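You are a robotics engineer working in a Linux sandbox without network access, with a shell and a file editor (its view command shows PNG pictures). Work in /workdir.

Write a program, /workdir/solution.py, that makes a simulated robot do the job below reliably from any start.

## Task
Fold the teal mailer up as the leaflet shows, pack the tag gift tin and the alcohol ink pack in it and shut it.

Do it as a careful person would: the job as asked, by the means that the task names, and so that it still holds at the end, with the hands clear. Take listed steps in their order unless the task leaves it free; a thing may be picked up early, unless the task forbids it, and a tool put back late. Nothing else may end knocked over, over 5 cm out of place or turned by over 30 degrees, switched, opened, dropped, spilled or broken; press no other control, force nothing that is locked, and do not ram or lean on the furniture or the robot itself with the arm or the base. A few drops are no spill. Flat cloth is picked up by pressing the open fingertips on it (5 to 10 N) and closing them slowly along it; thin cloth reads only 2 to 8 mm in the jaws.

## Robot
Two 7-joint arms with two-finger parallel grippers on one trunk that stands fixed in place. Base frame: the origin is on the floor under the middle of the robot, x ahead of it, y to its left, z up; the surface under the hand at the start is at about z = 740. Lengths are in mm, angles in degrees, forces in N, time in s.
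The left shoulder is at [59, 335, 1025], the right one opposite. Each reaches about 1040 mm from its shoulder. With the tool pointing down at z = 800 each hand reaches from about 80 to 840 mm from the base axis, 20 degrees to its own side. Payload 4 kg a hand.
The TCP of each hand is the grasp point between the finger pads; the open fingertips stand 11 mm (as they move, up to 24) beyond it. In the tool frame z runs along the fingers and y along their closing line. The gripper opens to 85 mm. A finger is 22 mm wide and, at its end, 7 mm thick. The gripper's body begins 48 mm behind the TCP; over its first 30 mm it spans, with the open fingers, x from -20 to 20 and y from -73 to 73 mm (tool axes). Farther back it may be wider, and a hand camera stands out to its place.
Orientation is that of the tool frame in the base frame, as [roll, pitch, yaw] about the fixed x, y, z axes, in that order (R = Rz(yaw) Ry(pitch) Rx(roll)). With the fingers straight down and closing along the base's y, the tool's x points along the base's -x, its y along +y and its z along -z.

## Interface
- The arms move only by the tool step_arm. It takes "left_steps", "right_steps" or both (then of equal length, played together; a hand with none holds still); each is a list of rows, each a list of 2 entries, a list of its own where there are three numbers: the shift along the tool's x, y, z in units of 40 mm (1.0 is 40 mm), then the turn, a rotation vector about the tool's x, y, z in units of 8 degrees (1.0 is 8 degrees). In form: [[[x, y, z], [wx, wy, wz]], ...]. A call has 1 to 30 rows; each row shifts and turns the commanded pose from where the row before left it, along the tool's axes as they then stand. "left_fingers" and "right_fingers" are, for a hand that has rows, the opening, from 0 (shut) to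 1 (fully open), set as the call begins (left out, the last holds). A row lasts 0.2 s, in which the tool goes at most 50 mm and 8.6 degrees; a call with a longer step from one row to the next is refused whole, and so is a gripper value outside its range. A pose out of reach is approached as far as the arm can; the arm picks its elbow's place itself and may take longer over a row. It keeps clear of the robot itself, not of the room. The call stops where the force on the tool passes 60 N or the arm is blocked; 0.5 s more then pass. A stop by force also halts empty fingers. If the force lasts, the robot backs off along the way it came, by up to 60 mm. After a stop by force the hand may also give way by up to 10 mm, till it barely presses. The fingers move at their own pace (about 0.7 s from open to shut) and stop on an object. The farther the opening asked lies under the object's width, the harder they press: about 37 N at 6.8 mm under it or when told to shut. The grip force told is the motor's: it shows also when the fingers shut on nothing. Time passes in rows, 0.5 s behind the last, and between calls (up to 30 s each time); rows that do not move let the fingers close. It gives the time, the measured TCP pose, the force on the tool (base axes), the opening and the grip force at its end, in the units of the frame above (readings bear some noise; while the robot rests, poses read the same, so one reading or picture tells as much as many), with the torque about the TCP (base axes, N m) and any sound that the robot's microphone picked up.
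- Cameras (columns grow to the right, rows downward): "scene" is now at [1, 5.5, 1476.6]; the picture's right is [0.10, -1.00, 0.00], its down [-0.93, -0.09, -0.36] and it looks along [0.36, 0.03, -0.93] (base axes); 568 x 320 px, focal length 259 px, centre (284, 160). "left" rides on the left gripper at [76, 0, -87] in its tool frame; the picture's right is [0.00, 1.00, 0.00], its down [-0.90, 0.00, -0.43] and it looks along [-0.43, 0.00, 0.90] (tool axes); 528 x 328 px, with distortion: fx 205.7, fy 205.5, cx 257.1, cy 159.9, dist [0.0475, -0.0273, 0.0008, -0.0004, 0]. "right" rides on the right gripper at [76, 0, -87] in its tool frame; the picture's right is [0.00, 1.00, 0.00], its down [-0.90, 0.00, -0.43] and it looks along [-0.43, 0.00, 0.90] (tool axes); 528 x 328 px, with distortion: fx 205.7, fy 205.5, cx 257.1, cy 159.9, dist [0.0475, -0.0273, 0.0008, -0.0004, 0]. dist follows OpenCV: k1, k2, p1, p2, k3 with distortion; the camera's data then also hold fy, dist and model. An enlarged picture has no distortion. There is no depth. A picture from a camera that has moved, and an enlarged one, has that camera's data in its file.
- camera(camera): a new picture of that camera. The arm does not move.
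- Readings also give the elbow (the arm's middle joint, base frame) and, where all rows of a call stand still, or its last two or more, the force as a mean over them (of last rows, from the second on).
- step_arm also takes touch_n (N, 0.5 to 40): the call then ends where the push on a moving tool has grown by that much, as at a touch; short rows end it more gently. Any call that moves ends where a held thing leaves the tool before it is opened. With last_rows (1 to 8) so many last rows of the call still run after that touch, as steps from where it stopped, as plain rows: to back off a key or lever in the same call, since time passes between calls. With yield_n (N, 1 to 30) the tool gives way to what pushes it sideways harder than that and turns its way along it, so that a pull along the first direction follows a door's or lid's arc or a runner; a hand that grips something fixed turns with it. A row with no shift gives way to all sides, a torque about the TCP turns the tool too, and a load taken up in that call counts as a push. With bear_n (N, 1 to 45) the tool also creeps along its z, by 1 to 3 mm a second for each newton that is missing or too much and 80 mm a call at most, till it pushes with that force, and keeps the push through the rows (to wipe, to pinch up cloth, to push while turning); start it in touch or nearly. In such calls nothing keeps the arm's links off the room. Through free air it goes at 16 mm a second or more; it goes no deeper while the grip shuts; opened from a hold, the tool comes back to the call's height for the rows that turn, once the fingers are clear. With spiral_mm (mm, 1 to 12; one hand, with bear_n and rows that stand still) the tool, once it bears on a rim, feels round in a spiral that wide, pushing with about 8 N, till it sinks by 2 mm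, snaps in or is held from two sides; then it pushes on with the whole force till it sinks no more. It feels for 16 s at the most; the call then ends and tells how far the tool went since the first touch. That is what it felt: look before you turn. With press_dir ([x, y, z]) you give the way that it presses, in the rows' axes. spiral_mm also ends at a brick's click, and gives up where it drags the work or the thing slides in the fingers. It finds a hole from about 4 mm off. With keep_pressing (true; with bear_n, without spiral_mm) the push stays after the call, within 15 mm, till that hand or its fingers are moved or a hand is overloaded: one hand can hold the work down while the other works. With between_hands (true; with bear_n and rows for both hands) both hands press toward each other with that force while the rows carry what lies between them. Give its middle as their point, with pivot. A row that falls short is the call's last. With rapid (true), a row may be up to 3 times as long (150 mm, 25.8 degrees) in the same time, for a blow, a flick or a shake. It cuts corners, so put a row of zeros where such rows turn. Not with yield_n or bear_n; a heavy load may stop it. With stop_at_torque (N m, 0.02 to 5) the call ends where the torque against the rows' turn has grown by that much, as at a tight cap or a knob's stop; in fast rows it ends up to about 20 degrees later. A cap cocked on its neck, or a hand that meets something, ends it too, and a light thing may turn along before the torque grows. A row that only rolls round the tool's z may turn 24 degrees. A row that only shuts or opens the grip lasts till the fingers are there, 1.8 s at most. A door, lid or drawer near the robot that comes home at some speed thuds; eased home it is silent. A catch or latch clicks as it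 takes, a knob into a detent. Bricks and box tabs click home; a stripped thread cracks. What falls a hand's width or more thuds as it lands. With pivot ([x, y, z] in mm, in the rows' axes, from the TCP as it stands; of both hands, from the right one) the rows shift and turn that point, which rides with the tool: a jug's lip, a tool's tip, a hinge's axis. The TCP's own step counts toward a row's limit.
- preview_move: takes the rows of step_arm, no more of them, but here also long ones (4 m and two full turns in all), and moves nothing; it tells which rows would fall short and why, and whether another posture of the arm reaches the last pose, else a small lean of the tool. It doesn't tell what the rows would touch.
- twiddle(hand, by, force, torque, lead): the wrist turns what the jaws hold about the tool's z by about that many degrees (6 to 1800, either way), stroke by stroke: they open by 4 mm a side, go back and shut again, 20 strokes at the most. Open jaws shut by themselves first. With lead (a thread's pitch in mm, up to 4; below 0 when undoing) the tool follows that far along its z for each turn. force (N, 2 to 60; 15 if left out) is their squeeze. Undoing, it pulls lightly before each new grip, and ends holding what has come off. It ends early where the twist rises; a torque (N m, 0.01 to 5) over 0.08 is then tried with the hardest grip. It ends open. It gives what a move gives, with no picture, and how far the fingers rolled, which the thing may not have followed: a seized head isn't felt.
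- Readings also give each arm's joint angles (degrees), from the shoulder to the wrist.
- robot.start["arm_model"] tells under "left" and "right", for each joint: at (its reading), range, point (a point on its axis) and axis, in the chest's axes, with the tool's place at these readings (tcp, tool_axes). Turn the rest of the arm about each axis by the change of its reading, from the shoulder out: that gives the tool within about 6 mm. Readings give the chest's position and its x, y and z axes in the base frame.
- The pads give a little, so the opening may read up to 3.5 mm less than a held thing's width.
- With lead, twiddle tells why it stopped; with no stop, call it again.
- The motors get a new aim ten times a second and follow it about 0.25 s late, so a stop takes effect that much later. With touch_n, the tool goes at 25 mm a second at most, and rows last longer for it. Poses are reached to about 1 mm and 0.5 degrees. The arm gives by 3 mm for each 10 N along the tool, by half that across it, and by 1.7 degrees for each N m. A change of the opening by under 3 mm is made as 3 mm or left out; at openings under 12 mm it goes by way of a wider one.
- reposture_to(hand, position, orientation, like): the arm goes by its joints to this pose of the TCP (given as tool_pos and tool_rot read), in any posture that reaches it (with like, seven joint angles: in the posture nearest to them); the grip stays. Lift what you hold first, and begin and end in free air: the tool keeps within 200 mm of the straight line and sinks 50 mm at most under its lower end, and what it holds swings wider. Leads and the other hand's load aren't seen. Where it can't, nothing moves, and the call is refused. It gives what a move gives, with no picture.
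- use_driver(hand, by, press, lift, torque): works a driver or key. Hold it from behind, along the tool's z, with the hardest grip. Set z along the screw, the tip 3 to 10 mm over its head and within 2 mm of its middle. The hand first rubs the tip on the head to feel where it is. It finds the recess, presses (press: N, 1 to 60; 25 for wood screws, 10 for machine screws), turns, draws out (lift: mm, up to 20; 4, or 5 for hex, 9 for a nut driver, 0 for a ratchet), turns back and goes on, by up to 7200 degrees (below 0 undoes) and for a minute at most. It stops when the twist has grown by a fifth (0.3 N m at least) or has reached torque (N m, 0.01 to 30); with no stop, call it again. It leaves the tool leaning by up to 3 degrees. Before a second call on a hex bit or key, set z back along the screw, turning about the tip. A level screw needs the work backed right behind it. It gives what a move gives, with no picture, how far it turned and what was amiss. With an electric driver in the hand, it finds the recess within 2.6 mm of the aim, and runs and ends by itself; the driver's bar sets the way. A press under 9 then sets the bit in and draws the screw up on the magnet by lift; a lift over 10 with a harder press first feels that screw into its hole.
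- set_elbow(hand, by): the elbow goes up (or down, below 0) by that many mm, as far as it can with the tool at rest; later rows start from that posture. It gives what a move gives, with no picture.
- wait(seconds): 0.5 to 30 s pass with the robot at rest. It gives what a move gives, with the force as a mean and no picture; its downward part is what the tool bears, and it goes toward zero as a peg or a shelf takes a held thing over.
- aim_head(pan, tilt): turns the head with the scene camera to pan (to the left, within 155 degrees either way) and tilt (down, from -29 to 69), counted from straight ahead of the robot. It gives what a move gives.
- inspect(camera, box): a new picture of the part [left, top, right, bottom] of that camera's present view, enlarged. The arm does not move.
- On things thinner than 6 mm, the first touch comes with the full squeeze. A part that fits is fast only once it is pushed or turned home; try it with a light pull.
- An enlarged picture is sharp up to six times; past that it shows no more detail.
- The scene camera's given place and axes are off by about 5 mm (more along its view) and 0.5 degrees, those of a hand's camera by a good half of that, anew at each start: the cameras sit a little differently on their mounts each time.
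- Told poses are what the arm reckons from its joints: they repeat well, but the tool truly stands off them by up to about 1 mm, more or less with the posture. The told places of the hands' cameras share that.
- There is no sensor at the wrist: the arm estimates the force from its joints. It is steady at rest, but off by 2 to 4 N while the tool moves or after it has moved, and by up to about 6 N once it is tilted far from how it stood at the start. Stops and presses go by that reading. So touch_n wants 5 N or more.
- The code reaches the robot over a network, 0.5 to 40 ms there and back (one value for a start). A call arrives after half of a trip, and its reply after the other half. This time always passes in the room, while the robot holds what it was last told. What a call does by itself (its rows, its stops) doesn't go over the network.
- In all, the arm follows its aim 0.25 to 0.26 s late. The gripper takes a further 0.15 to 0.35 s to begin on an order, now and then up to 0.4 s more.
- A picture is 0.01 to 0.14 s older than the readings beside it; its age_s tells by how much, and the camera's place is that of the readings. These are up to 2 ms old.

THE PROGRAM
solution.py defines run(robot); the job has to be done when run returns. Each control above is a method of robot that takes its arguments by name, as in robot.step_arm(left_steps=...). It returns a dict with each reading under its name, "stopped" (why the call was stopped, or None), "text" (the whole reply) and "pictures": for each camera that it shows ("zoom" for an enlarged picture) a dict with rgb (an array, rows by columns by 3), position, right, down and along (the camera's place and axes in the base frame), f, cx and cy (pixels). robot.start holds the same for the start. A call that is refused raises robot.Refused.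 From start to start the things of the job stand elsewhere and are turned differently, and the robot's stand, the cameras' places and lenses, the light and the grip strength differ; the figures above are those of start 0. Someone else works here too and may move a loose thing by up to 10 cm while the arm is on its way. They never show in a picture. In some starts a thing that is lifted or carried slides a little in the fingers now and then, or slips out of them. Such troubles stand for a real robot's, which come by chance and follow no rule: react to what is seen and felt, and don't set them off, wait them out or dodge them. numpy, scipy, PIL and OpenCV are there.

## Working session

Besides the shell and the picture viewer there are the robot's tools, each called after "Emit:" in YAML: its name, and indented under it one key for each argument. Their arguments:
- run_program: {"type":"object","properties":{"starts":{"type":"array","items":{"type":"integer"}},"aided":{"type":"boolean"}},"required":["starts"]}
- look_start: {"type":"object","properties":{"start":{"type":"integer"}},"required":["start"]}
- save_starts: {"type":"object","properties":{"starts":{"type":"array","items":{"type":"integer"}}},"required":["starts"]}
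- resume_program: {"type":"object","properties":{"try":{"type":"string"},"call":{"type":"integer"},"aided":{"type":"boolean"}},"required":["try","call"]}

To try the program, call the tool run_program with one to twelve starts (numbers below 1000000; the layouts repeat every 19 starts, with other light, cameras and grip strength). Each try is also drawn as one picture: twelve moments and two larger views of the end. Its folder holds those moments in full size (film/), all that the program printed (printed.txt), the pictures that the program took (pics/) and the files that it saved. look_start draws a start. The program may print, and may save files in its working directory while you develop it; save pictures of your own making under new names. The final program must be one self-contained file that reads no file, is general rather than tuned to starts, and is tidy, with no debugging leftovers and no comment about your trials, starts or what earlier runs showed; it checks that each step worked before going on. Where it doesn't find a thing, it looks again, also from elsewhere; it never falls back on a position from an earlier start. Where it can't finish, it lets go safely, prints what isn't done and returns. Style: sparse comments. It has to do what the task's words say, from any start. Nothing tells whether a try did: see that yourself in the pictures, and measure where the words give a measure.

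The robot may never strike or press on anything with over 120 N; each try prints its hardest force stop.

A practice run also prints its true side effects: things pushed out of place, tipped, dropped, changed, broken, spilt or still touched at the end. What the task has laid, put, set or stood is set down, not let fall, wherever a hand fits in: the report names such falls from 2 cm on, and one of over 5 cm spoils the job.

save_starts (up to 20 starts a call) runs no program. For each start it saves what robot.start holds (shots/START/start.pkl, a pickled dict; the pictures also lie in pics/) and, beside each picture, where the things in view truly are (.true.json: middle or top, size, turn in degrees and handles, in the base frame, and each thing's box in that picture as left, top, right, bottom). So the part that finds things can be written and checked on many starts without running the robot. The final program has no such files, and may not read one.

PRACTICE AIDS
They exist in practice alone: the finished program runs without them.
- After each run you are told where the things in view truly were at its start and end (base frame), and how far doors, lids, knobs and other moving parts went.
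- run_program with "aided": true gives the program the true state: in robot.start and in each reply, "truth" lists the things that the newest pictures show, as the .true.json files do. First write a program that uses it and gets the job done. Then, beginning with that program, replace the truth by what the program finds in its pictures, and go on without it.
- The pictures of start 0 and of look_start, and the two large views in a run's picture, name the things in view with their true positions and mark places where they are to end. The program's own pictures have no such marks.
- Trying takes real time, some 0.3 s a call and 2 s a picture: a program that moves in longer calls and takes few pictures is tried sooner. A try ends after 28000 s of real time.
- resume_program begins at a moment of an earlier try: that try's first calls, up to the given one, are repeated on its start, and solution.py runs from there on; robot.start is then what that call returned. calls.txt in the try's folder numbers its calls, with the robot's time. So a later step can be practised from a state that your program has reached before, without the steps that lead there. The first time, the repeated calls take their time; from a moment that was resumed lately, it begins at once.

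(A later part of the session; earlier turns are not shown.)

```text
truly, at the end (base frame, mm): teal mailer middle [481.0, 1.0, 741.0], turned -90.0 degrees; teal mailer left wall top middle [481.0, 91.0, 811.0], turned to 84.5 degrees (shut 90.0, open 0.0); teal mailer right wall top middle [481.0, -89.0, 811.0], turned to 86.2 degrees (shut 90.0, open 0.0); teal mailer right outer wall middle [481.0, -92.0, 776.0], turned to 89.6 degrees (shut 90.0, open 0.0); teal mailer left outer wall middle [481.0, 95.0, 776.0], turned to 89.7 degrees (shut 90.0, open 0.0); teal mailer left front ear middle [450.0, 91.0, 775.0], turned to 89.5 degrees (shut 90.0, open 0.0); teal mailer right front ear middle [450.0, -89.0, 775.0], turned to 89.5 degrees (shut 90.0, open 0.0); teal mailer left lid wing middle [483.0, 84.0, 783.0], turned to 88.2 degrees (shut 90.0, open 0.0); teal mailer right lid wing middle [483.0, -82.0, 783.0], turned to 88.3 degrees (shut 90.0, open 0.0); teal mailer left inner wall middle [481.0, 88.0, 777.0], turned to 95.8 degrees (shut 90.0, open 0.0); teal mailer right inner wall middle [481.0, -86.0, 777.0], turned to 93.9 degrees (shut 90.0, open 0.0); teal mailer lid middle [482.0, 1.0, 808.0], turned to 91.5 degrees (shut 90.0, open 0.0); teal mailer front wall middle [425.0, 1.0, 776.0], turned to 89.7 degrees (shut 90.0, open 0.0); teal mailer tuck flap middle [428.0, 1.0, 775.0], turned to 88.1 degrees (shut 90.0, open 0.0); teal mailer back wall middle [537.0, 1.0, 776.0], turned to 90.7 degrees (shut 90.0, open 0.0)
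truly, parts that move: teal mailer left front ear turns from 90 (shut) to 0 (open) degrees: -0 at the start, -43.2 to 147.9 on the way, 89.5 at the end; teal mailer right lid wing turns from 90 (shut) to 0 (open) degrees: 0 at the start, -0.4 to 95.4 on the way, 88.3 at the end; teal mailer right back ear turns from 90 (shut) to 0 (open) degrees: 0 at the start, -35.5 to 144.2 on the way, 89.5 at the end; teal mailer front wall turns from 90 (shut) to 0 (open) degrees: 0 at the start, 0 to 150.8 on the way, 89.7 at the end; teal mailer left outer wall turns from 90 (shut) to 0 (open) degrees: -0 at the start, -2.4 to 90.5 on the way, 89.7 at the end; teal mailer left wall top turns from 90 (shut) to 0 (open) degrees: 0 at the start, -0.6 to 89 on the way, 84.5 at the end; teal mailer right inner wall turns from 90 (shut) to 0 (open) degrees: 0 at the start, 0 to 154.4 on the way, 93.9 at the end; teal mailer right wall top turns from 90 (shut) to 0 (open) degrees: 0 at the start, -0.5 to 89.3 on the way, 86.2 at the end

start 131: the program ran to its end; ended at 803 s after 515 calls; force stops 0; side effects: none; picture: runs/092_start131/film.png
truly, at the start (base frame, mm): teal mailer middle [477.0, -61.0, 741.0], turned -166.0 degrees; tag gift tin middle [439.0, 183.0, 748.0], turned 88.0 degrees; teal mailer inside top [478.0, -65.0, 743.0], turned -166.0 degrees; alcohol ink pack middle [472.0, -430.0, 754.0], turned 8.0 degrees; teal mailer left front ear middle [567.0, 53.0, 741.0], turned to -0.0 degrees (shut 90.0, open 0.0); teal mailer front wall middle [455.0, 27.0, 741.0], turned to 0.0 degrees (shut 90.0, open 0.0); teal mailer right lid wing middle [416.0, -262.0, 741.0], turned to 0.0 degrees (shut 90.0, open 0.0); teal mailer lid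 middle [520.0, -236.0, 741.0], turned to -0.0 degrees (shut 90.0, open 0.0); teal mailer tuck flap middle [541.0, -320.0, 741.0], turned to -0.0 degrees (shut 90.0, open 0.0); teal mailer right back ear middle [387.0, -176.0, 741.0], turned to 0.0 degrees (shut 90.0, open 0.0); teal mailer back wall middle [499.0, -150.0, 741.0], turned to -0.0 degrees (shut 90.0, open 0.0); teal mailer left outer wall middle [601.0, -30.0, 741.0], turned to -0.0 degrees (shut 90.0, open 0.0); teal mailer left wall top middle [638.0, -21.0, 741.0], turned to 0.0 degrees (shut 90.0, open 0.0); teal mailer left inner wall middle [674.0, -12.0, 741.0], turned to 0.0 degrees (shut 90.0, open 0.0); teal mailer left lid wing middle [625.0, -210.0, 741.0], turned to 0.0 degrees (shut 90.0, open 0.0); teal mailer right front ear middle [344.0, -2.0, 741.0], turned to -0.0 degrees (shut 90.0, open 0.0)
truly, at the end (base frame, mm): teal mailer middle [454.0, 3.0, 741.0], turned -90.0 degrees; teal mailer left wall top middle [455.0, 93.0, 811.0], turned to 85.0 degrees (shut 90.0, open 0.0); teal mailer right wall top middle [454.0, -88.0, 811.0], turned to 86.6 degrees (shut 90.0, open 0.0); teal mailer right outer wall middle [454.0, -91.0, 776.0], turned to 89.7 degrees (shut 90.0, open 0.0); teal mailer left outer wall middle [455.0, 96.0, 776.0], turned to 89.7 degrees (shut 90.0, open 0.0); teal mailer left lid wing middle [457.0, 85.0, 783.0], turned to 88.1 degrees (shut 90.0, open 0.0); teal mailer right lid wing middle [456.0, -80.0, 783.0], turned to 88.1 degrees (shut 90.0, open 0.0); teal mailer left inner wall middle [455.0, 90.0, 777.0], turned to 95.3 degrees (shut 90.0, open 0.0); teal mailer right inner wall middle [454.0, -84.0, 777.0], turned to 93.7 degrees (shut 90.0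, open 0.0); teal mailer lid middle [455.0, 3.0, 808.0], turned to 91.5 degrees (shut 90.0, open 0.0); teal mailer front wall middle [398.0, 3.0, 776.0], turned to 89.5 degrees (shut 90.0, open 0.0); teal mailer tuck flap middle [401.0, 3.0, 775.0], turned to 88.1 degrees (shut 90.0, open 0.0); teal mailer back wall middle [510.0, 2.0, 776.0], turned to 90.9 degrees (shut 90.0, open 0.0); mailer leaflet middle [778.0, -193.0, 873.0], turned -108.0 degrees
truly, parts that move: teal mailer left front ear turns from 90 (shut) to 0 (open) degrees: -0 at the start, -43.1 to 147.7 on the way, 89.5 at the end; teal mailer front wall turns from 90 (shut) to 0 (open) degrees: 0 at the start, 0 to 150.8 on the way, 89.5 at the end; teal mailer right lid wing turns from 90 (shut) to 0 (open) degrees: 0 at the start, -0.3 to 94.3 on the way, 88.1 at the end; teal mailer lid turns from 90 (shut) to 0 (open) degrees: -0 at the start, -6.5 to 91.5 on the way, 91.5 at the end; teal mailer tuck flap turns from 90 (shut) to 0 (open) degrees: -0 at the start, -0 to 111 on the way, 88.1 at the end; teal mailer right back ear turns from 90 (shut) to 0 (open) degrees: 0 at the start, -45.1 to 144.4 on the way, 89.5 at the end; teal mailer back wall turns from 90 (shut) to 0 (open) degrees: -0 at the start, -0 to 152.4 on the way, 90.9 at the end; teal mailer left outer wall turns from 90 (shut) to 0 (open) degrees: -0 at the start, -2.9 to 90.5 on the way, 89.7 at the end

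start 132: the program ran to its end; ended at 759 s after 487 calls; force stops 0; side effects: none; picture: runs/092_start132/film.png
truly, at the start (base frame, mm): teal mailer middle [422.0, -121.0, 741.0], turned -68.0 degrees; tag gift tin middle [517.0, 280.0, 748.0], turned -142.0 degrees; teal mailer inside top [426.0, -119.0, 743.0], turned -68.0 degrees; alcohol ink pack middle [480.0, -449.0, 754.0], turned -75.0 degrees; teal mailer right inner wall middle [498.0, -309.0, 741.0], turned to 0.0 degrees (shut 90.0, open 0.0); teal mailer right wall top middle [484.0, -275.0, 741.0], turned to 0.0 degrees (shut 90.0, open 0.0); teal mailer right outer wall middle [470.0, -240.0, 741.0], turned to -0.0 degrees (shut 90.0, open 0.0); teal mailer left wall top middle [360.0, 33.0, 741.0], turned to 0.0 degrees (shut 90.0, open 0.0); teal mailer left inner wall middle [346.0, 67.0, 741.0], turned to 0.0 degrees (shut 90.0, open 0.0); teal mailer left outer wall middle [374.0, -2.0, 741.0], turned to -0.0 degrees (shut 90.0, open 0.0); teal mailer right back ear middle [548.0, -194.0, 741.0], turned to 0.0 degrees (shut 90.0, open 0.0); teal mailer left back ear middle [462.0, 19.0, 741.0], turned to 0.0 degrees (shut 90.0, open 0.0); teal mailer right front ear middle [382.0, -261.0, 741.0], turned to -0.0 degrees (shut 90.0, open 0.0); teal mailer left front ear middle [296.0, -48.0, 741.0], turned to -0.0 degrees (shut 90.0, open 0.0); teal mailer left lid wing middle [549.0, 46.0, 741.0], turned to 0.0 degrees (shut 90.0, open 0.0); teal mailer right lid wing middle [629.0, -153.0, 741.0], turned to 0.0 degrees (shut 90.0, open 0.0)
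truly, at the end (base frame, mm): teal mailer middle [487.0, 1.0, 741.0], turned -91.0 degrees; teal mailer right wall top middle [485.0, -89.0, 811.0], turned to 85.5 degrees (shut 90.0, open 0.0); teal mailer left wall top middle [489.0, 91.0, 811.0], turned to 84.1 degrees (shut 90.0, open 0.0); teal mailer right outer wall middle [485.0, -92.0, 776.0], turned to 89.6 degrees (shut 90.0, open 0.0); teal mailer right front ear middle [453.0, -88.0, 775.0], turned to 89.5 degrees (shut 90.0, open 0.0); teal mailer left outer wall middle [489.0, 94.0, 776.0], turned to 89.7 degrees (shut 90.0, open 0.0); teal mailer right lid wing middle [487.0, -82.0, 783.0], turned to 88.6 degrees (shut 90.0, open 0.0); teal mailer left lid wing middle [491.0, 84.0, 783.0], turned to 88.4 degrees (shut 90.0, open 0.0); teal mailer right inner wall middle [485.0, -86.0, 777.0], turned to 94.4 degrees (shut 90.0, open 0.0); teal mailer left inner wall middle [489.0, 88.0, 777.0], turned to 96.0 degrees (shut 90.0, open 0.0); teal mailer lid middle [488.0, 1.0, 809.0], turned to 91.5 degrees (shut 90.0, open 0.0); teal mailer tuck flap middle [434.0, 2.0, 776.0], turned to 88.1 degrees (shut 90.0, open 0.0); teal mailer front wall middle [430.0, 2.0, 776.0], turned to 89.9 degrees (shut 90.0, open 0.0); teal mailer back wall middle [543.0, 0.0, 776.0], turned to 90.4 degrees (shut 90.0, open 0.0)
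truly, parts that move: teal mailer right inner wall turns from 90 (shut) to 0 (open) degrees: 0 at the start, 0 to 154.3 on the way, 94.4 at the end; teal mailer right wall top turns from 90 (shut) to 0 (open) degrees: 0 at the start, -0.4 to 89.5 on the way, 85.5 at the end; teal mailer right outer wall turns from 90 (shut) to 0 (open) degrees: -0 at the start, -0.7 to 90.4 on the way, 89.6 at the end; teal mailer left wall top turns from 90 (shut) to 0 (open) degrees: 0 at the start, -0.6 to 88.9 on the way, 84.1 at the end; teal mailer left inner wall turns from 90 (shut) to 0 (open) degrees: 0 at the start, 0 to 154.3 on the way, 96 at the end; teal mailer left outer wall turns from 90 (shut) to 0 (open) degrees: -0 at the start, -2.4 to 90.5 on the way, 89.7 at the end; teal mailer right back ear turns from 90 (shut) to 0 (open) degrees: 0 at the start, -33.8 to 144.2 on the way, 89.5 at the end; teal mailer left back ear turns from 90 (shut) to 0 (open) degrees: 0 at the start, -33.8 to 144.9 on the way, 89.5 at the end

start 133: the program ran to its end; ended at 727 s after 467 calls; force stops 0; side effects: none; picture: runs/092_start133/film.png
truly, at the start (base frame, mm): teal mailer middle [399.0, 45.0, 741.0], turned -73.0 degrees; tag gift tin middle [485.0, 301.0, 748.0], turned 7.0 degrees; teal mailer inside top [403.0, 46.0, 743.0], turned -73.0 degrees; alcohol ink pack middle [506.0, -289.0, 754.0], turned 54.0 degrees; teal mailer right inner wall middle [459.0, -149.0, 741.0], turned to 0.0 degrees (shut 90.0, open 0.0); teal mailer right wall top middle [448.0, -114.0, 741.0], turned to 0.0 degrees (shut 90.0, open 0.0); teal mailer right back ear middle [519.0, -39.0, 741.0], turned to 0.0 degrees (shut 90.0, open 0.0); teal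 mailer right outer wall middle [437.0, -78.0, 741.0], turned to -0.0 degrees (shut 90.0, open 0.0); teal mailer left lid wing middle [540.0, 200.0, 741.0], turned to 0.0 degrees (shut 90.0, open 0.0); teal mailer right lid wing middle [603.0, -5.0, 741.0], turned to 0.0 degrees (shut 90.0, open 0.0); teal mailer left back ear middle [451.0, 181.0, 741.0], turned to 0.0 degrees (shut 90.0, open 0.0); teal mailer right front ear middle [347.0, -91.0, 741.0], turned to -0.0 degrees (shut 90.0, open 0.0); teal mailer lid middle [572.0, 98.0, 741.0], turned to -0.0 degrees (shut 90.0, open 0.0); teal mailer tuck flap middle [654.0, 123.0, 741.0], turned to -0.0 degrees (shut 90.0, open 0.0); teal mailer left inner wall middle [340.0, 239.0, 741.0], turned to 0.0 degrees (shut 90.0, open 0.0); teal mailer back wall middle [487.0, 71.0, 741.0], turned to -0.0 degrees (shut 90.0, open 0.0)
truly, at the end (base frame, mm): teal mailer middle [472.0, 2.0, 741.0], turned -92.0 degrees; teal mailer left wall top middle [476.0, 92.0, 811.0], turned to 84.7 degrees (shut 90.0, open 0.0); teal mailer right wall top middle [469.0, -88.0, 811.0], turned to 86.1 degrees (shut 90.0, open 0.0); teal mailer left outer wall middle [476.0, 95.0, 776.0], turned to 89.6 degrees (shut 90.0, open 0.0); teal mailer right outer wall middle [468.0, -92.0, 776.0], turned to 89.6 degrees (shut 90.0, open 0.0); teal mailer left lid wing middle [478.0, 84.0, 783.0], turned to 88.8 degrees (shut 90.0, open 0.0); teal mailer right lid wing middle [471.0, -81.0, 783.0], turned to 88.8 degrees (shut 90.0, open 0.0); teal mailer right front ear middle [437.0, -87.0, 775.0], turned to 89.5 degrees (shut 90.0, open 0.0); teal mailer left inner wall middle [476.0, 88.0, 777.0], turned to 95.0 degrees (shut 90.0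, open 0.0); teal mailer right inner wall middle [469.0, -85.0, 777.0], turned to 93.6 degrees (shut 90.0, open 0.0); teal mailer lid middle [473.0, 2.0, 809.0], turned to 91.5 degrees (shut 90.0, open 0.0); teal mailer front wall middle [416.0, 4.0, 776.0], turned to 89.8 degrees (shut 90.0, open 0.0); teal mailer tuck flap middle [419.0, 4.0, 776.0], turned to 88.1 degrees (shut 90.0, open 0.0); teal mailer back wall middle [528.0, 0.0, 776.0], turned to 90.6 degrees (shut 90.0, open 0.0)
truly, parts that move: teal mailer right inner wall turns from 90 (shut) to 0 (open) degrees: 0 at the start, 0 to 154.4 on the way, 93.6 at the end; teal mailer right wall top turns from 90 (shut) to 0 (open) degrees: 0 at the start, -0.4 to 89.3 on the way, 86.1 at the end; teal mailer right back ear turns from 90 (shut) to 0 (open) degrees: 0 at the start, -39.1 to 144.4 on the way, 89.5 at the end; teal mailer right outer wall turns from 90 (shut) to 0 (open) degrees: -0 at the start, -0.6 to 90.4 on the way, 89.6 at the end; teal mailer left lid wing turns from 90 (shut) to 0 (open) degrees: 0 at the start, 0 to 95.1 on the way, 88.8 at the end; teal mailer right lid wing turns from 90 (shut) to 0 (open) degrees: 0 at the start, 0 to 94.9 on the way, 88.8 at the end; teal mailer left back ear turns from 90 (shut) to 0 (open) degrees: 0 at the start, -39.1 to 144.5 on the way, 89.5 at the end; teal mailer right front ear turns from 90 (shut) to 0 (open) degrees: -0 at the start, -29.5 to 148.2 on the way, 89.5 at the end

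start 134: the program ran to its end; ended at 757 s after 488 calls; force stops 0; side effects: none; picture: runs/092_start134/film.png
truly, at the start (base frame, mm): teal mailer middle [476.0, -13.0, 741.0], turned -135.0 degrees; tag gift tin middle [508.0, 356.0, 748.0], turned 76.0 degrees; teal mailer inside top [478.0, -15.0, 743.0], turned -135.0 degrees; alcohol ink pack middle [485.0, -325.0, 754.0], turned -85.0 degrees; teal mailer right lid wing middle [527.0, -216.0, 741.0], turned to 0.0 degrees (shut 90.0, open 0.0); teal mailer right back ear middle [457.0, -157.0, 741.0], turned to 0.0 degrees (shut 90.0, open 0.0); teal mailer lid middle [603.0, -140.0, 741.0], turned to -0.0 degrees (shut 90.0, open 0.0); teal mailer back wall middle [540.0, -77.0, 741.0], turned to -0.0 degrees (shut 90.0, open 0.0); teal mailer right outer wall middle [385.0, -103.0, 741.0], turned to -0.0 degrees (shut 90.0, open 0.0); teal mailer tuck flap middle [664.0, -201.0, 741.0], turned to -0.0 degrees (shut 90.0, open 0.0); teal mailer right wall top middle [358.0, -130.0, 741.0], turned to 0.0 degrees (shut 90.0, open 0.0); teal mailer left front ear middle [494.0, 132.0, 741.0], turned to -0.0 degrees (shut 90.0, open 0.0); teal mailer right inner wall middle [332.0, -156.0, 741.0], turned to 0.0 degrees (shut 90.0, open 0.0); teal mailer left lid wing middle [679.0, -64.0, 741.0], turned to 0.0 degrees (shut 90.0, open 0.0); teal mailer left wall top middle [593.0, 105.0, 741.0], turned to 0.0 degrees (shut 90.0, open 0.0); teal mailer left inner wall middle [619.0, 131.0, 741.0], turned to 0.0 degrees (shut 90.0, open 0.0)
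truly, at the end (base frame, mm): teal mailer middle [485.0, 1.0, 741.0], turned -89.0 degrees; teal mailer left wall top middle [484.0, 91.0, 811.0], turned to 84.2 degrees (shut 90.0, open 0.0); teal mailer right wall top middle [486.0, -89.0, 811.0], turned to 85.6 degrees (shut 90.0, open 0.0); teal mailer left outer wall middle [484.0, 94.0, 776.0], turned to 89.7 degrees (shut 90.0, open 0.0); teal mailer right front ear middle [455.0, -90.0, 775.0], turned to 89.5 degrees (shut 90.0, open 0.0); teal mailer right outer wall middle [486.0, -93.0, 776.0], turned to 89.6 degrees (shut 90.0, open 0.0); teal mailer left front ear middle [453.0, 91.0, 775.0], turned to 89.5 degrees (shut 90.0, open 0.0); teal mailer left lid wing middle [486.0, 84.0, 784.0], turned to 88.1 degrees (shut 90.0, open 0.0); teal mailer right lid wing middle [488.0, -82.0, 784.0], turned to 88.4 degrees (shut 90.0, open 0.0); teal mailer left inner wall middle [484.0, 88.0, 777.0], turned to 96.2 degrees (shut 90.0, open 0.0); teal mailer right inner wall middle [486.0, -86.0, 777.0], turned to 94.4 degrees (shut 90.0, open 0.0); teal mailer lid middle [486.0, 1.0, 809.0], turned to 90.9 degrees (shut 90.0, open 0.0); teal mailer tuck flap middle [432.0, 0.0, 777.0], turned to 88.7 degrees (shut 90.0, open 0.0); teal mailer front wall middle [429.0, 0.0, 776.0], turned to 89.9 degrees (shut 90.0, open 0.0); teal mailer back wall middle [541.0, 2.0, 776.0], turned to 90.3 degrees (shut 90.0, open 0.0)
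truly, parts that move: teal mailer right lid wing turns from 90 (shut) to 0 (open) degrees: 0 at the start, -0.2 to 96.5 on the way, 88.4 at the end; teal mailer right back ear turns from 90 (shut) to 0 (open) degrees: 0 at the start, -33.4 to 144 on the way, 89.5 at the end; teal mailer lid turns from 90 (shut) to 0 (open) degrees: -0 at the start, -8.8 to 90.9 on the way, 90.9 at the end; teal mailer back wall turns from 90 (shut) to 0 (open) degrees: -0 at the start, -0 to 149.6 on the way, 90.3 at the end; teal mailer right outer wall turns from 90 (shut) to 0 (open) degrees: -0 at the start, -1.9 to 90.4 on the way, 89.6 at the end; teal mailer tuck flap turns from 90 (shut) to 0 (open) degrees: -0 at the start, -0.2 to 110.4 on the way, 88.7 at the end; teal mailer right wall top turns from 90 (shut) to 0 (open) degrees: 0 at the start, -0.4 to 89 on the way, 85.6 at the end; teal mailer left front ear turns from 90 (shut) to 0 (open) degrees: -0 at the start, -40.8 to 147 on the way, 89.5 at the end
```

```bash
cd /workdir; cp solution.py dev/final_092.py; for d in runs/092_start*; do echo "$d: printed=[$(cat $d/printed.txt | tr '\n' ' ')] scene=$(ls $d/pics | grep -c 'scene.png')"; done; cat dev/t_extra.py; cat dev/pp.py; ls runs/092_start131 runs/092_start131/film
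```

```text
runs/092_start125: printed=[] scene=6
runs/092_start126: printed=[] scene=6
runs/092_start127: printed=[] scene=6
runs/092_start128: printed=[] scene=6
runs/092_start129: printed=[] scene=6
runs/092_start130: printed=[] scene=6
runs/092_start131: printed=[] scene=6
runs/092_start132: printed=[] scene=6
runs/092_start133: printed=[] scene=6
runs/092_start134: printed=[] scene=6
import glob,sys,cv2,numpy as np
exec(open('/workdir/dev/v.py').read())
ims=[]
for s in sys.argv[1:]:
    d=glob.glob('/workdir/runs/'+s)[0]
    ps=sorted(glob.glob(d+'/pics/*scene.png')); print(d[-12:],[p.split('/')[-1][:3] for p in ps], len(glob.glob(d+'/pics/*.png')), sorted(glob.glob(d+'/pics/*.png'))[-1][-13:])
    row=[]
    for p in ps[-5:]:
        im=cv2.imread(p)[40:240,100:468].copy(); cv2.putText(im,d[-3:]+' '+p.split('/')[-1][:3],(4,14),0,.5,(0,255,255)); row.append(im)
    ims+=row
grid(ims,5,scale=.85)
exec(open('/workdir/dev/v.py').read())
ims=[]
for s in sys.argv[1:]:
    d,ns=s.split(':')
    for n in ns.split(','):
        p=glob.glob('/workdir/runs/*%s/pics/%03d_*.png'%(d,int(n)))[0]; im=cv2.imread(p); im=cv2.resize(im,(396,246),interpolation=cv2.INTER_AREA); cv2.putText(im,d[-3:]+' '+p.split('/')[-1][:-4],(4,14),0,.5,(0,255,255)); ims.append(im)
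grid(ims,4)
runs/092_start131:
calls.txt
film
film.png
pics
printed.txt
solution.py

runs/092_start131/film:
00_0s.png
01_28s.png
02_53s.png
03_98s.png
04_147s.png
05_208s.png
06_265s.png
07_379s.png
08_520s.png
09_649s.png
10_689s.png
11_803s.png
```

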